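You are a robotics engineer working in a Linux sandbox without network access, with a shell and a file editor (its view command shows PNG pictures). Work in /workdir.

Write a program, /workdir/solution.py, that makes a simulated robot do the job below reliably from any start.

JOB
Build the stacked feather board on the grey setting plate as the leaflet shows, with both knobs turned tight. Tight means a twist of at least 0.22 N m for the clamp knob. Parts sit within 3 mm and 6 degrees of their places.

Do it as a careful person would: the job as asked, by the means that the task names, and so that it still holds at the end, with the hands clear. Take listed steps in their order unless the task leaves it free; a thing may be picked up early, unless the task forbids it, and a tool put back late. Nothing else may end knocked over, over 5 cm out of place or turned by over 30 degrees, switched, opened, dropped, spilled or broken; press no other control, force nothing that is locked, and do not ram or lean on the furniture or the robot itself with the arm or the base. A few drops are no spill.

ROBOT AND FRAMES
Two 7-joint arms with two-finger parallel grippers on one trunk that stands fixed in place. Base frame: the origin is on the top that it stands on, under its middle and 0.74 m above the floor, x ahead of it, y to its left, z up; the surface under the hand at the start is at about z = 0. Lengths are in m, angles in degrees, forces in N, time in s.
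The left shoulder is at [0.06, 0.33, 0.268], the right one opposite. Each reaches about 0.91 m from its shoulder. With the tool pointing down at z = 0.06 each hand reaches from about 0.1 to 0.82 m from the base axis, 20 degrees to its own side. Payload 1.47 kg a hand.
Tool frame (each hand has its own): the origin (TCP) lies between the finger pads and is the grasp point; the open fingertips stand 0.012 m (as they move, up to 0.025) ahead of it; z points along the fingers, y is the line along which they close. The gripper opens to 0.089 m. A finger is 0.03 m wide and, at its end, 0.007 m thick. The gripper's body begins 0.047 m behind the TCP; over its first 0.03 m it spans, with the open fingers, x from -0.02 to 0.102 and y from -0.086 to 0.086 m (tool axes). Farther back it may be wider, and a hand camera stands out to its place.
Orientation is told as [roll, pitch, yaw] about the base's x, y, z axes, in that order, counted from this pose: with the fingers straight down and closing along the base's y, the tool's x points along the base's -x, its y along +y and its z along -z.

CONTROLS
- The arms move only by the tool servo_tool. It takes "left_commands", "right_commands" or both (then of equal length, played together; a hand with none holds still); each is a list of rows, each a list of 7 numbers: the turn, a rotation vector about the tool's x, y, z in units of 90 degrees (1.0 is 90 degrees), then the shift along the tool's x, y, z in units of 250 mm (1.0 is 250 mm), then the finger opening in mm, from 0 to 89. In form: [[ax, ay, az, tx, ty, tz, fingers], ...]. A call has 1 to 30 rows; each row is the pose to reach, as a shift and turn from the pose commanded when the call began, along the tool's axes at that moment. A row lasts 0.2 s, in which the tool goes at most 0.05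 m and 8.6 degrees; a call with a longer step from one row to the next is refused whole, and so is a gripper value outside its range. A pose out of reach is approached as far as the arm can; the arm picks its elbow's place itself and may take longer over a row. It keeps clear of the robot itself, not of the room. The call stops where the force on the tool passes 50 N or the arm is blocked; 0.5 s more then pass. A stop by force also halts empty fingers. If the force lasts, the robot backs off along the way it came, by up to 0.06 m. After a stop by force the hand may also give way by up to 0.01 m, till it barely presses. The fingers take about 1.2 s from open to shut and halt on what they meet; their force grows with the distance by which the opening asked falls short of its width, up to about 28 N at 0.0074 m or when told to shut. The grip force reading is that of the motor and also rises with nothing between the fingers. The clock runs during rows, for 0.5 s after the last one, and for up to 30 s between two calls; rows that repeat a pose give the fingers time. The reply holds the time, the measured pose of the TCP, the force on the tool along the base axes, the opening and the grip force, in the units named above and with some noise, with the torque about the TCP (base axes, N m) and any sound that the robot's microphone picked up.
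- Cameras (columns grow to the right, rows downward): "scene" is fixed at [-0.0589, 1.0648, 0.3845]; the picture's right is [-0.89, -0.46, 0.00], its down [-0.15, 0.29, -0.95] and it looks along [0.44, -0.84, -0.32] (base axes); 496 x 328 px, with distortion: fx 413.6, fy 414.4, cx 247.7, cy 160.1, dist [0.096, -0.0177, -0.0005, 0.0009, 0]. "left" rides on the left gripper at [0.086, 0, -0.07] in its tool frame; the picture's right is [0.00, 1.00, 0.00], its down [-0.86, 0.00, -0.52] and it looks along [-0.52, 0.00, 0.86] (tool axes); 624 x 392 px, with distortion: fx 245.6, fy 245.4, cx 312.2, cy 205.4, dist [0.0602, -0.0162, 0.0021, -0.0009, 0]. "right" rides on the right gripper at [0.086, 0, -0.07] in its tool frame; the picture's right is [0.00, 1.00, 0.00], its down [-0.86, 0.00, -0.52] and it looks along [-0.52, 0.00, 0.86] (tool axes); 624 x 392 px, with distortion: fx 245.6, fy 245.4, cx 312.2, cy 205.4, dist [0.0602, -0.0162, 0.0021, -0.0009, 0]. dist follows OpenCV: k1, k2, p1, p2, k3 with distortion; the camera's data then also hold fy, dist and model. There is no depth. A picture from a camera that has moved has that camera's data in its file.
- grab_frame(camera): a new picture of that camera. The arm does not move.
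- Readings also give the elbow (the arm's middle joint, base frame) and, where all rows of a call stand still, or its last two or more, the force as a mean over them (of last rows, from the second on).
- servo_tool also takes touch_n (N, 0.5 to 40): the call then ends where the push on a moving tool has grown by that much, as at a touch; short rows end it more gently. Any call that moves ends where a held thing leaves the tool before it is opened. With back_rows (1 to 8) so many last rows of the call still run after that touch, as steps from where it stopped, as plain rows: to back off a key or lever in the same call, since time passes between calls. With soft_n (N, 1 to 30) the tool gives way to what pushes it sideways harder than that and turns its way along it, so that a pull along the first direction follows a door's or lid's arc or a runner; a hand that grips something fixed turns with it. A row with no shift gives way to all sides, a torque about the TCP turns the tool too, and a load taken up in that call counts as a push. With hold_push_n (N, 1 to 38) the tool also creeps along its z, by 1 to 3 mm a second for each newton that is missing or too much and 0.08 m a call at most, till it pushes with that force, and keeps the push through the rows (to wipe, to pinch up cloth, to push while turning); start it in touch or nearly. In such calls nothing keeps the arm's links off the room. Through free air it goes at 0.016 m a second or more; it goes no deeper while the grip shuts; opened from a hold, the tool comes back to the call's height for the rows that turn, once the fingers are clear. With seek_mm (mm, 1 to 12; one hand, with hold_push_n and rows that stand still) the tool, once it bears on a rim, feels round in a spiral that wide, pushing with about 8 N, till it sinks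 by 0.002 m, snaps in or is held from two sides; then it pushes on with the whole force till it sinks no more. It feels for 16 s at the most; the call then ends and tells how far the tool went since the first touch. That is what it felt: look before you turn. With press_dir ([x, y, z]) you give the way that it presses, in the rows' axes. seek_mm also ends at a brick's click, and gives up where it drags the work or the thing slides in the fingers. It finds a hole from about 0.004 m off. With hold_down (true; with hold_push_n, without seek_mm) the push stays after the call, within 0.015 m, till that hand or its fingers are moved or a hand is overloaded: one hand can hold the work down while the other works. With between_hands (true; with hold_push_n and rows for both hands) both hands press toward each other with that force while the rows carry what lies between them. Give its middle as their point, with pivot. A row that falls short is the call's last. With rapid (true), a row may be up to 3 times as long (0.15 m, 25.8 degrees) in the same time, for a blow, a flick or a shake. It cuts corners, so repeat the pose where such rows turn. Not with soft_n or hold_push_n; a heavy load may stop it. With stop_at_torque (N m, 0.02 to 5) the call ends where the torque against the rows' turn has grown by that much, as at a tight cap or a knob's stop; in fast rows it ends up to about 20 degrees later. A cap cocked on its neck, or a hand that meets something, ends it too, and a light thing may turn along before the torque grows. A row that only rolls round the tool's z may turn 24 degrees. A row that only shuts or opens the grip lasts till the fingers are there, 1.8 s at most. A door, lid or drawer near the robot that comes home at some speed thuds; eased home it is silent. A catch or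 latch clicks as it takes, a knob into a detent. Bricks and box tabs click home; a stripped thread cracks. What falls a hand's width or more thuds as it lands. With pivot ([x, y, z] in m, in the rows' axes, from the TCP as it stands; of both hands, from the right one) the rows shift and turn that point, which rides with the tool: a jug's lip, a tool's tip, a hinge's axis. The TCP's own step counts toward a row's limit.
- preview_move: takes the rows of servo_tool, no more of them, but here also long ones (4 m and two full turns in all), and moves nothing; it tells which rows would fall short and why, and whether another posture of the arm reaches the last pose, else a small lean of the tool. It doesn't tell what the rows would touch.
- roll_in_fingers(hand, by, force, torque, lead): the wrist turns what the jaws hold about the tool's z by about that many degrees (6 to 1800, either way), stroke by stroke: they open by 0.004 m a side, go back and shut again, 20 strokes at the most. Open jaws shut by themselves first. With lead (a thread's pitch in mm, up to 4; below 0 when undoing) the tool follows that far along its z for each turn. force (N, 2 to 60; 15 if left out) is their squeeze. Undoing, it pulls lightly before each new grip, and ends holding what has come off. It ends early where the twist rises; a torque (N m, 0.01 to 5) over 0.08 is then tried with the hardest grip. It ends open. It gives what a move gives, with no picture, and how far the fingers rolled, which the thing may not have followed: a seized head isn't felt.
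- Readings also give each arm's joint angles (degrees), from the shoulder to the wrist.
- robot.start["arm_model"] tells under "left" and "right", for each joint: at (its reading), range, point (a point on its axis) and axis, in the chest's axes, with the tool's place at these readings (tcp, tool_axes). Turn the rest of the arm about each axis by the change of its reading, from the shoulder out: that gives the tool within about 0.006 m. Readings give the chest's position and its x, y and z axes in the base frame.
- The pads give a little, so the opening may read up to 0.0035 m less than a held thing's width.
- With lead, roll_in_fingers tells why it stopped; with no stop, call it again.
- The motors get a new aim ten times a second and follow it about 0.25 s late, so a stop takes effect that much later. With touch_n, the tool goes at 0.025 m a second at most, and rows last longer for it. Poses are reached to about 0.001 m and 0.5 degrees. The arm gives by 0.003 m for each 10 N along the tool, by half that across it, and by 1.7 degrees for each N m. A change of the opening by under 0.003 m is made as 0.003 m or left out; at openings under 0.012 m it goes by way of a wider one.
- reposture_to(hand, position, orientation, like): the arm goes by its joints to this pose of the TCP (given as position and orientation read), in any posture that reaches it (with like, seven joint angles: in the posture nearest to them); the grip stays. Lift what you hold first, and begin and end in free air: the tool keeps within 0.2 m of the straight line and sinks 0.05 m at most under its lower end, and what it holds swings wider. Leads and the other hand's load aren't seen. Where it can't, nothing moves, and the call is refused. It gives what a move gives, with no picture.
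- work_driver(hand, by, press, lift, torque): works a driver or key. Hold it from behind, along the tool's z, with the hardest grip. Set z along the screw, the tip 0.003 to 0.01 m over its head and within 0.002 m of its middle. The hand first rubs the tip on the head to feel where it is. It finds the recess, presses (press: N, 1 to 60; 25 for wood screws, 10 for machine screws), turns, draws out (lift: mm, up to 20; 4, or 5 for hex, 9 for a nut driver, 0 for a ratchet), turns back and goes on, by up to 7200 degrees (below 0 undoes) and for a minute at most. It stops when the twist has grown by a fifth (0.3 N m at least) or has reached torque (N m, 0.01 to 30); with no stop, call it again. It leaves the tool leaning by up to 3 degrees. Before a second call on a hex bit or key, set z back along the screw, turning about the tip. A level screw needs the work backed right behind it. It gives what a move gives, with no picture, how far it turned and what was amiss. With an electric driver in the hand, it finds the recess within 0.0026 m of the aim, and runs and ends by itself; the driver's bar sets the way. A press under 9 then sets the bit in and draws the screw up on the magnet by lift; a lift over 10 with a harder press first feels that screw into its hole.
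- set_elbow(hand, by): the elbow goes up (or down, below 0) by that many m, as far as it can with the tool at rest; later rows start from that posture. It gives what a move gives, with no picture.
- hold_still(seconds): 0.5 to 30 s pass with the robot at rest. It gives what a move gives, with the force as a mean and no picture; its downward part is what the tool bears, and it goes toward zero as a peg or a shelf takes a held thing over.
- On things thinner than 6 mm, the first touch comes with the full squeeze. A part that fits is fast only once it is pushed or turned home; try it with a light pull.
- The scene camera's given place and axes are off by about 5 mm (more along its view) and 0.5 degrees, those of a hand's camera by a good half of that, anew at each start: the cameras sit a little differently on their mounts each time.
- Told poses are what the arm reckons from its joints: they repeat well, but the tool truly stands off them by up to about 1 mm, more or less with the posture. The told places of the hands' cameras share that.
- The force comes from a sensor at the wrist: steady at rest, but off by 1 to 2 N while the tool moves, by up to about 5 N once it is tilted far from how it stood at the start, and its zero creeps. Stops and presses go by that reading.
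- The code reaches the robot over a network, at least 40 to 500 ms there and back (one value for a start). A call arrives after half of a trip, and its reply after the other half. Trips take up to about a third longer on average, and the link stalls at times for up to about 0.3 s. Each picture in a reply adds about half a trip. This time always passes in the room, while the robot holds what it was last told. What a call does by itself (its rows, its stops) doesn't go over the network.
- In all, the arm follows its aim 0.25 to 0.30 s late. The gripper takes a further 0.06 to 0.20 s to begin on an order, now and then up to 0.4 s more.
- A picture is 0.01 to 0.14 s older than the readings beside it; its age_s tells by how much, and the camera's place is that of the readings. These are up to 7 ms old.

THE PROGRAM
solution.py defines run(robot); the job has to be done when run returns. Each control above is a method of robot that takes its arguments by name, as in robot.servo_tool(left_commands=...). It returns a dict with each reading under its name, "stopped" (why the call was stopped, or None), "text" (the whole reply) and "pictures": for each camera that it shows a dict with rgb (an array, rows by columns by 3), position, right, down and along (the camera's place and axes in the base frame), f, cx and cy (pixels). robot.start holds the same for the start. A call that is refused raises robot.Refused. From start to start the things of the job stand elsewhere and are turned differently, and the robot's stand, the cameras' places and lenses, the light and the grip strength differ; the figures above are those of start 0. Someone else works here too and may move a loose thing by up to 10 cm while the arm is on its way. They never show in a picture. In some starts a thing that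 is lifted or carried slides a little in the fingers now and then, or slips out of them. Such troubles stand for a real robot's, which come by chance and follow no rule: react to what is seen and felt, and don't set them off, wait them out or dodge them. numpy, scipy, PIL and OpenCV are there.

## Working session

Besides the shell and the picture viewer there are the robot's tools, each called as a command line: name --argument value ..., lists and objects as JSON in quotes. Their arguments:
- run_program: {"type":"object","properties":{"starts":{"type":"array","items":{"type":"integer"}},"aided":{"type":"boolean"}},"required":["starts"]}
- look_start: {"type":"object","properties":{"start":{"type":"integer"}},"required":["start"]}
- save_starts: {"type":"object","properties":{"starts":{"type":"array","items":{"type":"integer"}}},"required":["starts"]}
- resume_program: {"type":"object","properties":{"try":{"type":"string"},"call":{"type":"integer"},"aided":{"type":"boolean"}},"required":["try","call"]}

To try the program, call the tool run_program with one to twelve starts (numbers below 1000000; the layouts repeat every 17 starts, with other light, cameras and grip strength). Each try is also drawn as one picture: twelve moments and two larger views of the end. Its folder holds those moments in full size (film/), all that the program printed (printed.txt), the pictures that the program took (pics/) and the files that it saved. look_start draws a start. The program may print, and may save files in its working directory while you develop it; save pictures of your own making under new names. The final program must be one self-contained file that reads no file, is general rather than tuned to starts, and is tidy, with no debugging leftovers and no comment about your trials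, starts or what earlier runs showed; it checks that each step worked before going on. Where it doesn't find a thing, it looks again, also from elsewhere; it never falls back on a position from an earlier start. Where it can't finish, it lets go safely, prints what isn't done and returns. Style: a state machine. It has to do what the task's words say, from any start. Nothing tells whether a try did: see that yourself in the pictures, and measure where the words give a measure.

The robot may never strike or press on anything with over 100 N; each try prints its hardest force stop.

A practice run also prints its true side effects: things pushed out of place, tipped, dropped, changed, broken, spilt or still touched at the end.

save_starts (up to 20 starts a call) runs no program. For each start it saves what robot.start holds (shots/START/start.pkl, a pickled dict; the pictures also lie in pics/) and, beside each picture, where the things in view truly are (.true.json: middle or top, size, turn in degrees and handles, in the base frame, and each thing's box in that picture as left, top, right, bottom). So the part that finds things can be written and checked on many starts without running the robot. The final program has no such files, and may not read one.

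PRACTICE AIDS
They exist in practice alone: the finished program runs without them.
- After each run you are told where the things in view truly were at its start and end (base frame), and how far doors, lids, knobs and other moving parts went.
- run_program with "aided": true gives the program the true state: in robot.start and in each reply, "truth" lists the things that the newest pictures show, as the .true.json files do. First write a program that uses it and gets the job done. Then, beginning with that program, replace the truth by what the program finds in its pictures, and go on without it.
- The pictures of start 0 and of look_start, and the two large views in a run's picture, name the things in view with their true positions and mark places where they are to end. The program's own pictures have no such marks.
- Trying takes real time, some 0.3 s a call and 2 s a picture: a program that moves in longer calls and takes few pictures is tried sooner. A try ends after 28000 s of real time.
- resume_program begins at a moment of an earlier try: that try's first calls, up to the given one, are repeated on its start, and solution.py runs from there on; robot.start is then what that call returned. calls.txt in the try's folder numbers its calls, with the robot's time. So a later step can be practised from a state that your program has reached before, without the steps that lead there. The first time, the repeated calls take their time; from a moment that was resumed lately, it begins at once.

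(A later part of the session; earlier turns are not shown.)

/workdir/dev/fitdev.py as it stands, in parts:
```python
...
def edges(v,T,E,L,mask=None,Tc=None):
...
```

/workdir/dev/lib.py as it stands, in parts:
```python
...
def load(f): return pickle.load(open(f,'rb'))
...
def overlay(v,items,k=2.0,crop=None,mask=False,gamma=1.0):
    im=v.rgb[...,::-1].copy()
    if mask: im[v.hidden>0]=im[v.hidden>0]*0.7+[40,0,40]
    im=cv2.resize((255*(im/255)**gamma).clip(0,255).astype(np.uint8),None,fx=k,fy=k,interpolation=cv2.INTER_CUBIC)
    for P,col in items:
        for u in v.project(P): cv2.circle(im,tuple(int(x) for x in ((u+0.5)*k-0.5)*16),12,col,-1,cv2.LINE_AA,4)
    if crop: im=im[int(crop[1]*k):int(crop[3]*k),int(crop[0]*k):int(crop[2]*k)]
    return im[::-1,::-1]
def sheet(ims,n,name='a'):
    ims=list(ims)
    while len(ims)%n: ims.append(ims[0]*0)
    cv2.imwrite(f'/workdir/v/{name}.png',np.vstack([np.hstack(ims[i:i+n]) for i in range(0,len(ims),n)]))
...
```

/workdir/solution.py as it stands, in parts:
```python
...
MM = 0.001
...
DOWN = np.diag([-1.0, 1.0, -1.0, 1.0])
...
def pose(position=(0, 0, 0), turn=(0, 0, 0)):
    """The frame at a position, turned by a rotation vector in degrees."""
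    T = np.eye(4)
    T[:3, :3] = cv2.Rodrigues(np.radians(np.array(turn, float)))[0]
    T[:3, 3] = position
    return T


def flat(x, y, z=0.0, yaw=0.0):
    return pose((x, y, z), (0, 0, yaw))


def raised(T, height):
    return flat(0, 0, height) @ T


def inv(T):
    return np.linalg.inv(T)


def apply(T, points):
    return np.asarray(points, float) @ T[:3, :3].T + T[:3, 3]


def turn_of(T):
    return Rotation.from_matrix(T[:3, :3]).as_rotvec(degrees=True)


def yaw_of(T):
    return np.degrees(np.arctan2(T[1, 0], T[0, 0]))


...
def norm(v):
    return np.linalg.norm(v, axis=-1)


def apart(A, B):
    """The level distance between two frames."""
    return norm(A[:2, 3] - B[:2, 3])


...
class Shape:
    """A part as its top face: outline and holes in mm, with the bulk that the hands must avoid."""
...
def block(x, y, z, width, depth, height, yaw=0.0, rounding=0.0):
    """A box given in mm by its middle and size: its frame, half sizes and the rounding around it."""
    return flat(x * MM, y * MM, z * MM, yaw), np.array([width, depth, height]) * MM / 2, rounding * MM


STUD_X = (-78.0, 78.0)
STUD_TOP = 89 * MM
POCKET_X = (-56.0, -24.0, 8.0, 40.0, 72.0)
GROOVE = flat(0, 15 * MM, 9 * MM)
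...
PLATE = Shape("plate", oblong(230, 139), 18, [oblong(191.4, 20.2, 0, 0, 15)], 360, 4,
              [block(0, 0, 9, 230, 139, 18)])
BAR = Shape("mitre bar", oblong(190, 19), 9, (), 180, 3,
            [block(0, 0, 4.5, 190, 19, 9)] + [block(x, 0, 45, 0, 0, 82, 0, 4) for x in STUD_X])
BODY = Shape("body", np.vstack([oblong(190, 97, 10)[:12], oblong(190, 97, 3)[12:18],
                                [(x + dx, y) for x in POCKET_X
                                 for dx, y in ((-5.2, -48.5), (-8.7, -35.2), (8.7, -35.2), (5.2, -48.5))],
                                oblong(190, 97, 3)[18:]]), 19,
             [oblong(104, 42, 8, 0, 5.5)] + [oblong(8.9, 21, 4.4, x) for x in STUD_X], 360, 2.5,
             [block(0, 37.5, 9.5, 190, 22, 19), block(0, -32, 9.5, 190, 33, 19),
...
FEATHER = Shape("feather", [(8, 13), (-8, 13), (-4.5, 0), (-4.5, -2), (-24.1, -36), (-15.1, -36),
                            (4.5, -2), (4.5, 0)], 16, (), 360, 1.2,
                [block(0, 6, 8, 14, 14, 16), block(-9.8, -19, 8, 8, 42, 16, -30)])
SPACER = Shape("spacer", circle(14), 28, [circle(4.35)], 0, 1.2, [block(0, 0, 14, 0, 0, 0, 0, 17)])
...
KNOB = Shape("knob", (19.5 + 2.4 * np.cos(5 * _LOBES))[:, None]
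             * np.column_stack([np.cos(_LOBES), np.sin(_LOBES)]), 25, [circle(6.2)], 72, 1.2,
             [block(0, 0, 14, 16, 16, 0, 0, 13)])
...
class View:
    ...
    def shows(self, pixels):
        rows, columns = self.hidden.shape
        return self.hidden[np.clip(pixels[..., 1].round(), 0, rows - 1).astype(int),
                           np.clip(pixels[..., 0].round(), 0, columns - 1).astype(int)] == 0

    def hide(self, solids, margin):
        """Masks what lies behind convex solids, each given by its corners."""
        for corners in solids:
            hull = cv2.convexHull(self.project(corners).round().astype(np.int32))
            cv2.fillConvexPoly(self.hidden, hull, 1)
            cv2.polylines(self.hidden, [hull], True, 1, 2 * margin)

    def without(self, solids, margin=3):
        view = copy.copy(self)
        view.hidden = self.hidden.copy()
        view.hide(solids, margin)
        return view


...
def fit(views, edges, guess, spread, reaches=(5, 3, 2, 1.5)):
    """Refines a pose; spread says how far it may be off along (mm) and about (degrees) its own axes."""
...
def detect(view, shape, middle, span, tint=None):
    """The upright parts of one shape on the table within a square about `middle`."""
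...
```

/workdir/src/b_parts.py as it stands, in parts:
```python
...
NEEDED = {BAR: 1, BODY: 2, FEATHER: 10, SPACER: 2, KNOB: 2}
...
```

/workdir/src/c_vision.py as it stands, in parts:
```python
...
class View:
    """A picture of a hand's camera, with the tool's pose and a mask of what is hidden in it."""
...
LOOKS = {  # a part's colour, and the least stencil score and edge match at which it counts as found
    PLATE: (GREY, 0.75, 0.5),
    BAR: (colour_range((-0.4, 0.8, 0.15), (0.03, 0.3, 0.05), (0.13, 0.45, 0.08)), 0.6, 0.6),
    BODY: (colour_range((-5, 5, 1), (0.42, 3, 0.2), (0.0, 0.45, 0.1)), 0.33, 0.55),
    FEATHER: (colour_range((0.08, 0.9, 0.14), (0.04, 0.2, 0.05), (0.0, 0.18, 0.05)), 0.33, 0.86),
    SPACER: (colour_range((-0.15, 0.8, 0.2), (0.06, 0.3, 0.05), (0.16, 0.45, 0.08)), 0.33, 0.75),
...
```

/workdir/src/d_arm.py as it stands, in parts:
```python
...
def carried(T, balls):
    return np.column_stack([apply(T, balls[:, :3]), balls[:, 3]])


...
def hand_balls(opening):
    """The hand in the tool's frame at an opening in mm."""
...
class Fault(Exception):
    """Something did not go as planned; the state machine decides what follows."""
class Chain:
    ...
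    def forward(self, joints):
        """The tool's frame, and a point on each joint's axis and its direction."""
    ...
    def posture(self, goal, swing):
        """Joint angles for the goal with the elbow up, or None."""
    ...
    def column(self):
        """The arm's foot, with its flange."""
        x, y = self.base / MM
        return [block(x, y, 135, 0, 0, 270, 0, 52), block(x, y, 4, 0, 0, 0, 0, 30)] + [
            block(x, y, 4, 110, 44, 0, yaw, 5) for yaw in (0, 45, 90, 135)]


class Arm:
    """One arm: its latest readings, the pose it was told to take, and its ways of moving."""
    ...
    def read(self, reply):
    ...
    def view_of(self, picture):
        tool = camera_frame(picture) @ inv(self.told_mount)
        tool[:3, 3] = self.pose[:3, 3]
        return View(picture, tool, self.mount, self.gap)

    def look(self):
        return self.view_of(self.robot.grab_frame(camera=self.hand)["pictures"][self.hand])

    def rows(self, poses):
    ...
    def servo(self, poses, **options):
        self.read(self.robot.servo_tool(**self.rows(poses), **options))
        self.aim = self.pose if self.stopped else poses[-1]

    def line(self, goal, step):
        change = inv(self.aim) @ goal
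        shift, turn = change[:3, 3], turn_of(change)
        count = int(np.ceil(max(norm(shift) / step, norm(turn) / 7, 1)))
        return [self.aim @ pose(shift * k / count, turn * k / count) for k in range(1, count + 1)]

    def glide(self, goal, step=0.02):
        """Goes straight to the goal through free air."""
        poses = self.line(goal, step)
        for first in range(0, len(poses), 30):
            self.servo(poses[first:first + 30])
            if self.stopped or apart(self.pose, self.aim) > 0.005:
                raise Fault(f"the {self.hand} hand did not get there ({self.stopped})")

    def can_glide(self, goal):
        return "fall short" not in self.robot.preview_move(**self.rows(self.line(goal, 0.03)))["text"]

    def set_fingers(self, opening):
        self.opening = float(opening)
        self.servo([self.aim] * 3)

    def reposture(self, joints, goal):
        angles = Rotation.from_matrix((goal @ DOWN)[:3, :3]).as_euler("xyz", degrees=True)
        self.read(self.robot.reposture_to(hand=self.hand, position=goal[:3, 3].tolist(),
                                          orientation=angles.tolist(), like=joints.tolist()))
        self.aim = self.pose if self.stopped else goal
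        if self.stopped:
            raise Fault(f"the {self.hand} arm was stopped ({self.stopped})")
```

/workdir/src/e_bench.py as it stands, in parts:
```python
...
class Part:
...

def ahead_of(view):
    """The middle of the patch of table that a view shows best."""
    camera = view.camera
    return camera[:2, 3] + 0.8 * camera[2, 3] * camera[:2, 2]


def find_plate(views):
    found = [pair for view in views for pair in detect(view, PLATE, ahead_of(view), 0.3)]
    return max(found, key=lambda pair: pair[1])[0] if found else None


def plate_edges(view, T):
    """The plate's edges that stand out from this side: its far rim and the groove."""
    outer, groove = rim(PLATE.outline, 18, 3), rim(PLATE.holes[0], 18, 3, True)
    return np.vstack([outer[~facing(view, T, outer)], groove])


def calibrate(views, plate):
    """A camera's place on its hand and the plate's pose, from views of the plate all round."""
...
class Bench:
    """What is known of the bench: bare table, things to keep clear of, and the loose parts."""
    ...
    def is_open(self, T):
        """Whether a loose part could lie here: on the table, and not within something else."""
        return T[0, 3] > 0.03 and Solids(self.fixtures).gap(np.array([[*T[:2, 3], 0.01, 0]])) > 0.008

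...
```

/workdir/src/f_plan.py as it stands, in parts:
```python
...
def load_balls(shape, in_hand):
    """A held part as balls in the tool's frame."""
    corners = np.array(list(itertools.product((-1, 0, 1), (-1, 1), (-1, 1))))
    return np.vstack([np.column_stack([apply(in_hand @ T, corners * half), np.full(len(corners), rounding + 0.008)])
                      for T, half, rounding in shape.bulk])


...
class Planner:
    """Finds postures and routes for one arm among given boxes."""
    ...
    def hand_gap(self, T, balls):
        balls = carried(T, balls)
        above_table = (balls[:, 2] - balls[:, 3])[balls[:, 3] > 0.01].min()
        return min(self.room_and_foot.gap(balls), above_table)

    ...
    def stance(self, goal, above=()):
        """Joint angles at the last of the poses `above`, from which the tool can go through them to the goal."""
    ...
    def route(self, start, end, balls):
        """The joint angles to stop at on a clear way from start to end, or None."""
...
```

```bash
cd /workdir; cat >> src/e_bench.py <<'E'

    def boxes(self, but=None):
        return self.fixtures + [box for part in self.loose + self.built if part is not but for box in part.boxes()]

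    def refit(self, view, part, spread, edges=None, also=(), reaches=(5, 3, 2, 1.5)):
        """Fits a part where it is thought to be, leaving out the edges that other parts hide."""
        level = part.pose[2, 3] + part.shape.height - 0.002
        others = [corners_of(box) for other in [*self.loose, *self.built, *also] for box in other.boxes()
                  if other is not part or box[2] > 0 and part.shape is BAR]
        view = view.without([corners for corners in others if corners[:, 2].max() > level], 1)
        return fit([(view, part.shape.edges if edges is None else edges)], part.pose, spread, reaches)

    def update(self, view, middle):
        """Brings the loose parts near `middle` up to date; returns those that the view shows."""
        shown = []
        for part in [part for part in self.loose if norm(part.pose[:2, 3] - middle) < 0.13]:
            result = self.refit(view, part, (3, 3, 0, 0, 0, 4 if part.shape.period else 0), reaches=(7, 5, 3, 2, 1.5))
            print("   see", part.shape.name, part.pose[:2, 3], "d %.1f seen %.2f match %.2f" % (apart(result.pose, part.pose) / MM, result.seen, result.match)) if norm(part.pose[:2, 3] - middle) < 0.01 or result.match < 0.7 and result.seen > 0.5 else 0  #dbg
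            if result.seen > 0.5 and result.match > LOOKS[part.shape][2] - 0.08:
                part.pose = result.pose
                shown.append(part)
            elif result.seen > 0.85 and result.match < 0.45:
                self.loose.remove(part)
        for shape in NEEDED:
            if sum(part.shape is shape for part in shown + self.built) < NEEDED[shape]:
                for T, _ in detect(view, shape, middle, 0.13):
                    if self.is_open(T) and all(apart(T, part.pose) > 0.012 for part in shown):
                        self.loose = [part for part in self.loose if part in shown or part.shape is not shape
                                      or apart(T, part.pose) > shape.radius]
                        shown.append(Part(shape, T))
                        self.loose.append(shown[-1])
                        print("   new", shape.name, T[:2, 3])  #dbg
        return shown
E
python - <<'E'
s=open('/workdir/src/e_bench.py').read()
s=s.replace('''def ahead_of(view):''','''def corners_of(box):
    T, half, rounding = box
    return apply(T, np.array(list(itertools.product((-1, 1), repeat=3))) * (half + rounding))


def ahead_of(view):''')
open('/workdir/src/e_bench.py','w').write(s)
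s=open('/workdir/src/d_arm.py').read()
s=s.replace('''    def can_glide(self, goal):''','''    def feel(self, goal, force, step=0.004):
        """Goes straight toward the goal till it meets something; says whether it did."""
        poses, start = self.line(goal, step), self.aim
        self.servo(poses, touch_n=force)
        if self.stopped and "touch" in self.stopped:
            self.aim = raised(start, self.pose[2, 3] - start[2, 3])
        return bool(self.stopped)

    def settle(self, goal, tolerance):
        """Comes down to the goal from a little above, again and again, till the readings agree with it."""
        for attempt in range(8):
            aim = goal if attempt == 0 else pose(0.5 * (goal[:3, 3] - self.pose[:3, 3])) @ self.aim
            self.servo([raised(aim, height * MM) for height in (5, 5, 3.3, 1.6, 0)])
            print("      settle", (self.pose[:3, 3] - goal[:3, 3]) / MM, turn_of(self.pose @ inv(goal)))  #dbg
            if apart(self.pose, goal) < tolerance:
                break

    def can_glide(self, goal):''')
s=s.replace('''        return self.view_of(self.robot.grab_frame(camera=self.hand)["pictures"][self.hand])
''','''        return self.view_of(self.robot.grab_frame(camera=self.hand)["pictures"][self.hand])
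''')
s=s.replace('''        self.servo([self.aim] * 3)
''','''        self.servo([self.aim] * 2)
''')
open('/workdir/src/d_arm.py','w').write(s)
E
cat > src/g_job.py <<'E'


# ------------------------------------------------------------------ the job

Step = collections.namedtuple("Step", "shape tier x")
STEPS = [Step(BAR, 0, 0),
         Step(BODY, 0, 0), *[Step(FEATHER, 0, x) for x in POCKET_X], *[Step(SPACER, 0, x) for x in STUD_X],
         Step(BODY, 1, 0), *[Step(FEATHER, 1, x) for x in POCKET_X], *[Step(KNOB, 1, x) for x in STUD_X]]
TIER_Z = (9 * MM, 56 * MM)

Plan = collections.namedtuple("Plan", "arm part grasp pick place target")


class Job:
    """The state machine. Each state is a method that returns the next one."""

    def __init__(self, robot):
        self.robot = robot
        self.arms = [Arm(robot, "left"), Arm(robot, "right")]
        self.crew, self.views, self.parked = [], [], set()
        self.plate = self.bench = self.plan = self.in_hand = None
        self.placed, self.failed = {}, collections.Counter()

    def run(self, state):
        while state:
            debug_state(self, state)  #dbg
            state = state()

    # ---- where things belong

    @property
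    def step(self):
        return next((step for step in STEPS if step not in self.placed), None)

    def seat(self, step):
        """The pose in which a step's part belongs, from the measured poses of the parts under it."""
        def under(other):
            return self.placed[other].pose if other in self.placed else self.seat(other)

        if step.shape is BAR:
            return self.plate @ GROOVE
        if step.shape is FEATHER:
            return under(Step(BODY, step.tier, 0)) @ flat(step.x * MM, -48.8 * MM, 3 * MM)
        on_body = 0 if step.shape is BODY else BODY.height
        return under(STEPS[0]) @ flat(step.x * MM, 0, TIER_Z[step.tier] + on_body)

    # ---- getting about

    def planner(self, arm, but=None, others_parked=False, more=()):
        if self.bench:
            boxes = self.bench.boxes(but)
        else:
            boxes = [block(0, 0, 0, 3000, 3000, 200), block(980, 0, 0, 1000, 3000, 480)]
        for other in self.arms:
            if other is not arm:
                boxes = boxes + other.chain.column()
                if not others_parked:
                    T, links = other.chain.balls(other.joints)
                    boxes += [(pose(ball[:3]), np.zeros(3), ball[3])
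                              for ball in [*links, *carried(T, hand_balls(89)[[0, 1, -4, -3, -24, -23]])]]
        return Planner(arm.chain, boxes + list(more))

    def travel(self, arm, joints, goal, make_room=True):
        """Takes an arm by its joints to a posture, after parking the other one."""
        for other in self.arms:
            if make_room and other is not arm and other not in self.parked:
                self.park(other)
        balls, held = hand_balls(round(arm.opening)), None
        if self.in_hand is not None and arm is self.plan.arm:
            held = self.plan.part
            balls = np.vstack([balls, load_balls(held.shape, self.in_hand)])
        stops = self.planner(arm, held).route(arm.joints, joints, balls)
        if stops is None:
            raise Fault(f"the {arm.hand} arm has no clear route")
        self.parked.discard(arm)
        for stop in stops[:-1]:
            arm.reposture(stop, arm.chain.forward(stop)[0])
        arm.reposture(joints, goal)

    def park(self, arm):
        bearing = np.copysign(66, arm.chain.base[1])
        goal = flat(*arm.chain.base, 0.3, bearing) @ flat(0.28, 0, 0, 180) @ DOWN
        self.travel(arm, arm.chain.posture(goal, 0), goal, make_room=False)
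        self.parked.add(arm)

    def look_from(self, arm, x, y, z, yaw):
        """A view from this place, or None where the arm cannot get there."""
        goal = flat(x, y, z, yaw) @ DOWN
        planner = self.planner(arm, others_parked=True)
        joints = planner.stance(goal) if planner.hand_gap(goal, hand_balls(89)) > 0.01 else None
        if joints is None:
            return None
        self.travel(arm, joints, goal)
        return arm.look()

    # ---- states: getting to know the bench

    def seek_plate(self):
        left, right = self.arms
        for arm, y, yaw in ((left, 0.17, 0), (left, 0.5, 0), (left, 0.3, 90), (right, -0.2, -20), (left, 0.62, 90)):
            view = self.look_from(arm, 0.3, y, 0.26, yaw)
            self.plate = find_plate([view]) if view else None
            if self.plate is not None:
                self.views.append((arm, view))
                return self.survey
        raise Fault("the setting plate is not in sight")

    def survey(self):
        """Each arm that reaches the plate looks over its side of the bench and checks its camera on the plate."""
        x, y = self.plate[:2, 3]
        crew = [arm for arm in self.arms if norm(arm.chain.base - (x, y)) < 0.7]
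        stations = [(y + dy, np.copysign(90, dy)) for dy in (0.3, 0.13, 0.01, -0.1, -0.27, -0.44)]
        for arm in crew:
            views = [self.look_from(arm, 0.34, station, 0.26, yaw) for station, yaw in stations
                     if arm is min(crew, key=lambda other: abs(other.chain.base[1] - station))]
            self.views += [(arm, view) for view in views if view]
            views = [self.look_from(arm, x + dx, y + dy, z, yaw) for dx, dy, z, yaw in (
                (0, -0.05, 0.2, -90), (0.03, 0, 0.15, 180), (0, 0.04, 0.17, 90), (0.03, -0.02, 0.2, 20),
                (0.02, -0.16, 0.18, 90))]
            views = [view for view in views if view] + [view for owner, view in self.views
                                                        if owner is arm and apart(view.camera, self.plate) < 0.3]
            mount, plate, match = calibrate(views, self.plate)
            print("calibrated", arm.hand, len(views), mount[:3, 3] / MM, plate[:2, 3] / MM, yaw_of(plate), match)  #dbg
            if match > 0.7:
                arm.mount[:], self.plate = mount, plate
                self.crew.append(arm)
        self.bench = Bench([view for _, view in self.views], self.plate)
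        print(collections.Counter(part.shape.name for part in self.bench.loose))  #dbg
        return self.choose

    # ---- states: fetching a part

    def placings(self, arm, step):
        """For each fitting grasp with which the arm can fit the step's part: grasp, reach and target."""
        planner, seat, found = self.planner(arm, others_parked=True), self.seat(step), []
        for hold in FITTING_GRASPS[step.shape]:
            options = []
            for turn in range(0, 360, step.shape.period or 360):
                target = seat @ flat(0, 0, 0, turn)
                reach = planner.reach(raised(target, LET_GO[step.shape]) @ hold.frame, hold.width + 6, 0.0015)
                if reach:
                    options.append((abs(reach.joints[6]), turn, reach, target))
            if options:
                found.append((hold, *min(options)[2:]))
        return found

    def choose(self):
        """Picks the part, the arm and the grasp for the next step."""
        step = self.step
        if step is None:
            return self.finish
        plans = []
        for arm in self.crew:
            placings = self.placings(arm, step)
            for part in self.bench.loose:
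                if part.shape is step.shape:
                    planner = self.planner(arm, part, True)
                    for hold, place, target in placings:
                        pick = planner.reach(part.pose @ hold.frame, hold.opening)
                        if pick:
                            cost = hold.cost + (arm in self.parked) + max(0, 1 - pick.gap / 0.01)
                            cost += abs(pick.joints[6] - place.joints[6]) / 500
                            plans.append((cost, Plan(arm, part, hold, pick, place, target)))
        if not plans:
            raise Fault("no direct plan")
        self.plan = min(plans, key=lambda pair: pair[0])[1]
        return self.approach

    def approach(self):
        """Looks at the part from just above it; it may have been moved since it was last seen."""
        arm, part, hold, pick, _, _ = self.plan
        print("  ", self.step[1:], part.shape.name, part.pose[:2, 3], arm.hand, pick.joints.round(), "gap", round(pick.gap / MM))  #dbg
        self.travel(arm, pick.joints, pick.hover)
        arm.set_fingers(hold.opening)
        expected = part.pose
        if part not in self.bench.update(arm.look(), expected[:2, 3]):
            raise Fault(f"the {part.shape.name} is not where it was")
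        return self.take

    def take(self):
        arm, part, hold = self.plan[:3]
        goal = part.pose @ hold.frame
        if not arm.can_glide(goal):
            raise Fault("out of reach")
        arm.glide(raised(goal, arm.aim[2, 3] - goal[2, 3]))
        arm.glide(raised(goal, 0.028))
        if arm.feel(goal, 4):
            raise Fault("the fingers met something")
        arm.set_fingers(0)
        print("   gap", arm.gap, (arm.pose[:3, 3] - goal[:3, 3]) / MM, arm.force)  #dbg
        self.in_hand = inv(hold.frame)
        self.in_hand = inv(raised(goal, arm.pose[2, 3] - goal[2, 3])) @ part.pose
        debug_look(self, arm, "grasped")  #dbg
        arm.glide(raised(arm.aim, self.plan.pick.hover[2, 3] - goal[2, 3]))
        return self.carry

    # ---- states: fitting a part

    def carry(self):
        arm, _, _, _, place, _ = self.plan
        self.travel(arm, place.joints, place.hover)
        print("   gap", arm.gap, arm.force, arm.moment)  #dbg
        return self.line_up

    def line_up(self):
        arm, part, hold, _, place, target = self.plan
        step = self.step
        mouth = self.mouth(step) - target[2, 3]
        arm.glide(raised(target, mouth + 0.012) @ inv(self.in_hand))
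        view = arm.look()
        held = Part(part.shape, view.tool @ self.in_hand)
        self.bench.loose.remove(part)
        result = self.bench.refit(view, held, (2, 2, 0, 0, 0, 3 if part.shape.period else 0))
        print("   held", (inv(held.pose) @ result.pose)[:3, 3] / MM, turn_of(inv(held.pose) @ result.pose), result[1:])  #dbg
        held.pose = result.pose
        self.in_hand = inv(view.tool) @ held.pose
        if step.shape is BAR or step == Step(BODY, 0, 0):
            base = self.bench.plate
            result = self.bench.refit(view, base, (1, 1, 0, 0, 0, 0.5), plate_edges(view, base.pose), [held])
        else:
            base = self.placed[Step(BODY, step.tier - (step.shape is BODY), 0)]
            result = self.bench.refit(view, base, (1, 1, 0, 0, 0, 0.5), None, [held])
        print("   base", (inv(base.pose) @ result.pose)[:3, 3] / MM, turn_of(inv(base.pose) @ result.pose), result[1:])  #dbg
        debug_save(self, view, "lineup", held=held.pose, base=result.pose)  #dbg
        target = result.pose @ inv(base.pose) @ target
        self.plan = self.plan._replace(target=target)
        return self.enter

    def mouth(self, step):
        """The height at which the underside of a step's part enters its place."""
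        seat = self.seat(step)[2, 3]
        return {BAR: seat + BAR.height, FEATHER: seat + FEATHER.height}.get(step.shape, GROOVE[2, 3] + STUD_TOP)

    def enter(self):
        arm, part, hold, _, place, target = self.plan
        mouth = raised(target, self.mouth(self.step) - target[2, 3])
        for dx, dy in ((0, 0), (0.6, 0), (-0.6, 0), (0, 0.6), (0, -0.6), (0.6, 0.6), (-0.6, -0.6), (0.6, -0.6), (-0.6, 0.6)):
            goal = mouth @ flat(dx * MM, dy * MM) @ inv(self.in_hand)
            arm.settle(raised(goal, 0.0018), 0.25 * MM)
            before = arm.force
            touched = arm.feel(raised(arm.aim, -0.005), 2, 0.0013)
            print("   enter", dx, dy, (arm.pose[:3, 3] - goal[:3, 3]) / MM, arm.force - before, arm.stopped)  #dbg
            debug_look(self, arm, "entered")  #dbg
            if not touched:
                return self.lower
        raise Fault("it does not go in")

    def lower(self):
        arm, part, hold, _, place, target = self.plan
        goal = raised(target, LET_GO[part.shape]) @ inv(self.in_hand)
        arm.feel(raised(arm.aim, goal[2, 3] - arm.pose[2, 3]), 6)
        print("   lowered", (arm.pose[:3, 3] - goal[:3, 3]) / MM, arm.force, arm.stopped)  #dbg
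        arm.set_fingers(hold.width + 6)
        self.in_hand = None
        arm.glide(raised(arm.aim, 0.02), 0.01)
        arm.glide(raised(arm.aim, place.hover[2, 3] - arm.aim[2, 3]))
        return self.check

    def check(self):
        arm, part, hold, _, place, target = self.plan
        step = self.step
        part.pose = target if part.shape is FEATHER else self.seat(step)
        view = arm.look()
        result = self.bench.refit(view, part, (2, 2, 0, 0, 0, 2 if part.shape.period else 0))
        print("   check", (inv(part.pose) @ result.pose)[:3, 3] / MM, turn_of(inv(part.pose) @ result.pose), result[1:])  #dbg
        debug_save(self, view, "check", held=result.pose)  #dbg
        part.pose = result.pose
        self.placed[step] = part
        self.bench.built.append(part)
        return self.choose

    def finish(self):
        return None


LET_GO = {BAR: 6.5 * MM, BODY: 0.5 * MM, FEATHER: 0.5 * MM, SPACER: 0.5 * MM, KNOB: 14 * MM}


def run(robot):
    job = Job(robot)
    job.run(job.seek_plate)
E
cat > dev/debug.py <<'E'


import pickle, os, sys, traceback
np.set_printoptions(precision=2, suppress=True, linewidth=200)
CALLS = [0]; SAVED = []; STOP_AT = globals().get('STOP_AT')
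SHAPES = {s.name: s for s in (PLATE, BAR, BODY, FEATHER, SPACER, KNOB)}
Shape.__reduce__ = lambda s: (shape_named, (s.name,))
def shape_named(n): return SHAPES[n]
class Counting:
    def __init__(s, r): s.r = r; s.start = r.start; s.Refused = r.Refused; s.last = r.start
    def __getattr__(s, n):
        f = getattr(s.r, n)
        def g(**k):
            CALLS[0] += 1
            out = f(**k)
            if 't' in out: s.last = out
            return out
        return g
class P(pickle.Pickler):
    def persistent_id(s, o):
        if isinstance(o, Counting): return 'robot'
        if isinstance(o, Shape): return 'shape:' + o.name
        if isinstance(o, type) and globals().get(o.__name__) is o and o.__module__ == Job.__module__: return 'class:' + o.__name__
def debug_state(job, state):
    n = state.__name__
    if n in ('choose', 'line_up', 'screw') or n.startswith('recover'):
        print(f'[{n} call {CALLS[0]} t {job.robot.last["t"]:.0f}]')
        v = job.views; job.views = []
        with open(f'state_{CALLS[0]}.pkl', 'wb') as f: P(f).dump((job, n, CALLS[0]))
        job.views = v
    if STOP_AT and n == 'choose' and len(job.placed) >= STOP_AT: raise SystemExit
def debug_save(job, view, tag, **more):
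    SAVED.append(dict(tag=tag, call=CALLS[0], step=STEPS.index(job.step) if job.step else -1, rgb=view.rgb.astype(np.uint8), focal=view.focal, centre=view.centre, dist=view.dist, tool=view.tool, mount=view.mount.copy(), gap=job.plan.arm.gap if job.plan else 89,
        in_hand=job.in_hand, target=job.plan.target if job.plan else None, built=[(p.shape.name, p.pose) for p in job.bench.built], loose=[(p.shape.name, p.pose) for p in job.bench.loose], plate=job.plate, **more))
def debug_look(job, arm, tag, **more):
    debug_save(job, arm.look(), tag, **more)
def run(robot):
    robot = Counting(robot)
    try:
        if globals().get('RESUME'):
            class U(pickle.Unpickler):
                def persistent_load(s, k): return robot if k == 'robot' else SHAPES[k[6:]] if k.startswith('shape:') else globals()[k[6:]]
            import io, base64, zlib
            job, n, CALLS[0] = U(io.BytesIO(zlib.decompress(base64.b64decode(RESUME)))).load()
            job.run(getattr(job, globals().get('RESUME_STATE') or n))
        else:
            job = Job(robot); job.run(job.seek_plate)
    except SystemExit: pass
    except Exception: traceback.print_exc(file=sys.stdout)
    pickle.dump(SAVED, open('views.pkl', 'wb'))
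E
cat > build.py <<'E'
"""build.py final | dev [stop=N] [resume=RUN:CALL] [state=NAME] [extra=FILE]"""
import glob,sys,base64,zlib,os
src=''.join(open(f).read() for f in sorted(glob.glob('/workdir/src/[a-z]_*.py')))
opt=dict(a.split('=') for a in sys.argv[2:])
if sys.argv[1]=='final':
    src=''.join(l for l in src.splitlines(True) if not l.rstrip().endswith('#dbg'))
else:
    if 'stop' in opt: src+=f"\nSTOP_AT={opt['stop']}\n"
    if 'state' in opt: src+=f"\nRESUME_STATE={opt['state']!r}\n"
    if 'resume' in opt:
        r,c=opt['resume'].split(':'); f=glob.glob(f'/workdir/runs/{r}*/state_{c}.pkl')[0]
        src+='\nRESUME=%r\n'%base64.b64encode(zlib.compress(open(f,'rb').read(),9)).decode()
    src+=open('/workdir/dev/debug.py').read()
    if 'extra' in opt: src+=open(opt['extra']).read()
open('/workdir/solution.py','w').write(src); compile(src,'solution.py','exec'); print(len(src.splitlines()),'lines')
E
python build.py dev stop=4; cd dev; python -c "
from lib import *
print(len(hand_balls(89)), hand_balls(89)[[0, 1, -4, -3, -24, -23]])"
```

```text
1195 lines
51 [[ 0.     0.    -0.14   0.042]
 [ 0.094  0.    -0.086  0.02 ]
 [ 0.    -0.062 -0.04   0.018]
 [ 0.    -0.067 -0.052  0.019]
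 [ 0.     0.022 -0.11   0.038]
 [-0.011 -0.048  0.009  0.004]]
```

run_program --starts '[0]' --aided true

```text
start 0: the program ran to its end; ended at 161 s after 97 calls; force stops 0; side effects: fb bar is still touched; picture: runs/010_start0/film.png
truly, at the start (base frame, m): mitre bar middle [0.441, 0.225, 0.045], turned -91.0 degrees; feather board body middle [0.232, 0.51, 0.01], turned -99.0 degrees; feather middle [0.392, -0.022, 0.008], turned 152.0 degrees; feather middle [0.503, 0.154, 0.008], turned -108.0 degrees; feather middle [0.339, 0.053, 0.008], turned -179.0 degrees; feather middle [0.188, 0.163, 0.008], turned -107.0 degrees; feather board body middle [0.433, 0.463, 0.01], turned 103.0 degrees; feather middle [0.417, 0.066, 0.008], turned -73.0 degrees; feather middle [0.187, 0.038, 0.008], turned 179.0 degrees; feather middle [0.27, -0.006, 0.008], turned 37.0 degrees; feather middle [0.498, -0.102, 0.008], turned 166.0 degrees; spacer middle [0.224, 0.242, 0.014], turned -171.0 degrees; spacer middle [0.488, 0.292, 0.014], turned -143.0 degrees; clamp knob middle [0.324, -0.211, 0.013], turned 79.0 degrees; clamp knob middle [0.614, -0.189, 0.013], turned 53.0 degrees; feather board leaflet middle [0.644, 0.22, 0.133], turned -90.0 degrees
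truly, at the end (base frame, m): mitre bar middle [0.349, 0.219, 0.063], turned -91.0 degrees; feather board body middle [0.232, 0.51, 0.01], turned -99.0 degrees; feather middle [0.392, -0.022, 0.008], turned 152.0 degrees; feather middle [0.503, 0.154, 0.008], turned -108.0 degrees; feather middle [0.339, 0.053, 0.008], turned -179.0 degrees; feather middle [0.188, 0.163, 0.008], turned -107.0 degrees; feather board body middle [0.433, 0.463, 0.01], turned 103.0 degrees; feather middle [0.417, 0.066, 0.008], turned -73.0 degrees; feather middle [0.187, 0.038, 0.008], turned 179.0 degrees; feather middle [0.27, -0.006, 0.008], turned 37.0 degrees; spacer middle [0.224, 0.242, 0.014], turned -171.0 degrees; spacer middle [0.488, 0.292, 0.014], turned -143.0 degrees; clamp knob middle [0.324, -0.211, 0.013], turned 79.0 degrees; feather board leaflet middle [0.644, 0.22, 0.133], turned -90.0 degrees
ow's line, as far along as the tool got
      settle [-0.14  0.48 -0.2 ] [ 0.2  -0.1   0.07]
      settle [ 0.06 -0.32  0.4 ] [ 0.2  -0.    0.07]
      settle [0.26 0.08 0.1 ] [ 0.2  -0.1   0.07]
      settle [0.16 0.08 0.3 ] [ 0.2  -0.1   0.07]
   enter 0 -0.6 [ 0.06  0.48 -0.1 ] [-0.6 -0.7  2.9] stopped in row 4 (right hand): the force on the tool changed by as much as was asked; the commanded pose now lies on the row's line, as far along as the tool got
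      settle [-0.34  0.08 -0.3 ] [-0.3   0.1   0.07]
      settle [-0.24  0.18 -0.  ] [-0.3   0.1   0.07]
      settle [0.56 0.08 0.1 ] [-0.3   0.1   0.07]
      settle [ 0.36  0.08 -0.1 ] [-0.3   0.1   0.07]
      settle [-0.24 -0.52  0.2 ] [-0.3   0.1   0.07]
      settle [-0.24 -0.42  0.4 ] [-0.3   0.1   0.07]
      settle [-0.24  0.38 -0.5 ] [-0.3   0.1   0.07]
      settle [ 0.06 -0.12 -0.  ] [-0.3   0.1   0.07]
   enter 0.6 0.6 [-0.24 -0.02 -0.  ] [-0.4  0.   0.2] stopped in row 4 (right hand): the force on the tool changed by as much as was asked; the commanded pose now lies on the row's line, as far along as the tool got
      settle [-0.14 -0.12 -0.2 ] [-0.1  -0.3   0.07]
   enter -0.6 -0.6 [0.06 0.18 0.4 ] [ 0.1 -0.1  0. ] stopped in row 3 (right hand): the force on the tool changed by as much as was asked; the commanded pose now lies on the row's line, as far along as the tool got
      settle [ 0.06 -0.32 -0.4 ] [0.21 0.4  0.07]
      settle [ 0.36 -0.22  0.2 ] [0.21 0.4  0.07]
      settle [ 0.36 -0.02  0.2 ] [0.21 0.4  0.07]
      settle [ 0.16 -0.12 -0.  ] [0.21 0.4  0.07]
   enter 0.6 -0.6 [ 0.36  0.48 -0.2 ] [-0.1 -0.9  1.9] stopped in row 4 (right hand): the force on the tool changed by as much as was asked; the commanded pose now lies on the row's line, as far along as the tool got
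      settle [-0.54 -0.32  0.1 ] [-0.3  -0.2  -0.33]
      settle [-0.54 -0.02  0.2 ] [-0.3  -0.2  -0.33]
      settle [-0.14  0.08 -0.2 ] [-0.3  -0.2  -0.33]
   enter -0.6 0.6 [ 0.16  0.08 -0.1 ] [-0.6 -0.2  0. ] stopped in row 4 (right hand): the force on the tool changed by as much as was asked; the commanded pose now lies on the row's line, as far along as the tool got
Traceback (most recent call last):
  File "solution.py", line 1192, in run
    job = Job(robot); job.run(job.seek_plate)
                      ~~~~~~~^^^^^^^^^^^^^^^^
  File "solution.py", line 889, in run
    state = state()
  File "solution.py", line 1108, in enter
    raise Fault("it does not go in")
<run_path>.Fault: it does not go in
```

```bash
cd /workdir; cut -c1-150 runs/010_start0/printed.txt | head -30; cat >> dev/lib.py <<'E'
SN={s.name:s for s in (PLATE,BAR,BODY,FEATHER,SPACER,KNOB)}
def views(run):
    L=load(glob.glob(f'/workdir/runs/{run}*/views.pkl')[0])
    for w in L:
        w['view']=View(dict(rgb=w['rgb'],f=w['focal'][0],fy=w['focal'][1],cx=w['centre'][0],cy=w['centre'][1],dist=w['dist']),w['tool'],w['mount'],w['gap'])
    return L
def show(w,k=1.25,crop=None,gamma=0.8,mask=False):
    sh=STEPS[w['step']].shape; it=[]
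    if 'held' in w: it.append((apply(w['held'],sh.edges[:,:3]),(0,0,255)))
    elif w['in_hand'] is not None: it.append((apply(w['tool']@w['in_hand'],sh.edges[:,:3]),(0,255,255)))
    if 'base' in w: it.append((apply(w['base'],(PLATE if w['step']<2 else BODY).edges[:,:3]),(255,0,0)))
    im=np.ascontiguousarray(overlay(w['view'],it,k,crop,mask,gamma)); cv2.putText(im,f"{w['tag']} s{w['step']} c{w['call']}",(5,15),0,0.5,(255,255,255)); return im
E
cd dev; python -c "
from lib import *
L=views('010'); sheet([show(w) for w in L[:4]],2)"
```

```text
calibrated left 9 [ 86.52  -4.21 -66.88] [334.66 220.01] -89.93913388368058 0.9718789944610141
calibrated right 5 [ 84.41  -1.8  -68.43] [334.89 219.88] -90.09607812118108 0.9716981132075472
Counter({'feather': 10, 'body': 2, 'spacer': 2, 'mitre bar': 1, 'knob': 1})
[choose call 33 t 58]
   (0, 0) mitre bar [0.44 0.23] right [ 57.  54.  -0.  46.  -0.  80. -32.] gap 7
   see mitre bar [0.44 0.23] d 1.4 seen 0.97 match 0.98
   gap 18.9 [-0.15 -0.18 -0.5 ] [-0.4   0.13  0.3 ]
   gap 18.9 [-0.5  0.2 -1.6] [-0.01 -0.06 -0.01]
[line_up call 44 t 89]
   held [ 1.2  -0.15  0.  ] [-0.    0.    0.64] (np.float64(0.4588235294117647), np.float64(0.5512820512820513))
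   base [ 0.13 -0.02  0.  ] [ 0.    0.   -0.04] (np.float64(0.38481675392670156), np.float64(0.7891156462585034))
      settle [-0.04 -0.12 -0.1 ] [ 0.1   0.2  -0.03]
   enter 0 0 [ 0.06 -0.02  0.3 ] [ 0.5 -0.5  0.8] stopped in row 4 (right hand): the force on the tool changed by as much as was asked; the commanded 
      settle [-0.04  0.28 -0.1 ] [-0.2  -0.1  -0.03]
      settle [-0.14  0.08  0.1 ] [-0.3  -0.1  -0.03]
   enter 0.6 0 [-0.04  0.18 -0.  ] [0.4 0.4 0.6] stopped in row 4 (right hand): the force on the tool changed by as much as was asked; the commanded p
      settle [-0.14 -0.52 -0.5 ] [ 0.1  -0.    0.07]
      settle [-0.14 -0.22 -0.3 ] [ 0.1  -0.    0.07]
      settle [0.46 0.38 0.4 ] [ 0.1  -0.1   0.07]
      settle [-0.24  0.08 -0.2 ] [ 0.1  -0.1   0.07]
      settle [-0.04 -0.02 -0.2 ] [ 0.1  -0.    0.07]
   enter -0.6 0 [ 0.16  0.48 -1.8 ] [ 0.   0.9 -0.7] stopped in row 4 (right hand): the force on the tool changed by as much as was asked; the command
      settle [-0.34 -0.82  1.4 ] [ 0.2  -0.1  -0.43]
      settle [ 0.06 -0.52 -0.  ] [ 0.2  -0.1  -0.43]
      settle [-0.04 -0.52 -0.2 ] [ 0.1  -0.1  -0.43]
      settle [-0.44  0.68  0.3 ] [ 0.2  -0.1  -0.43]
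      settle [-0.04 -0.22  0.1 ] [ 0.2  -0.1  -0.43]
   enter 0 0.6 [ 0.26 -0.12  0.1 ] [-0.3 -0.3  0.4] stopped in row 4 (right hand): the force on the tool changed by as much as was asked; the commande
      settle [-0.14  0.48 -0.2 ] [ 0.2  -0.1   0.07]
      settle [ 0.06 -0.32  0.4 ] [ 0.2  -0.    0.07]
```

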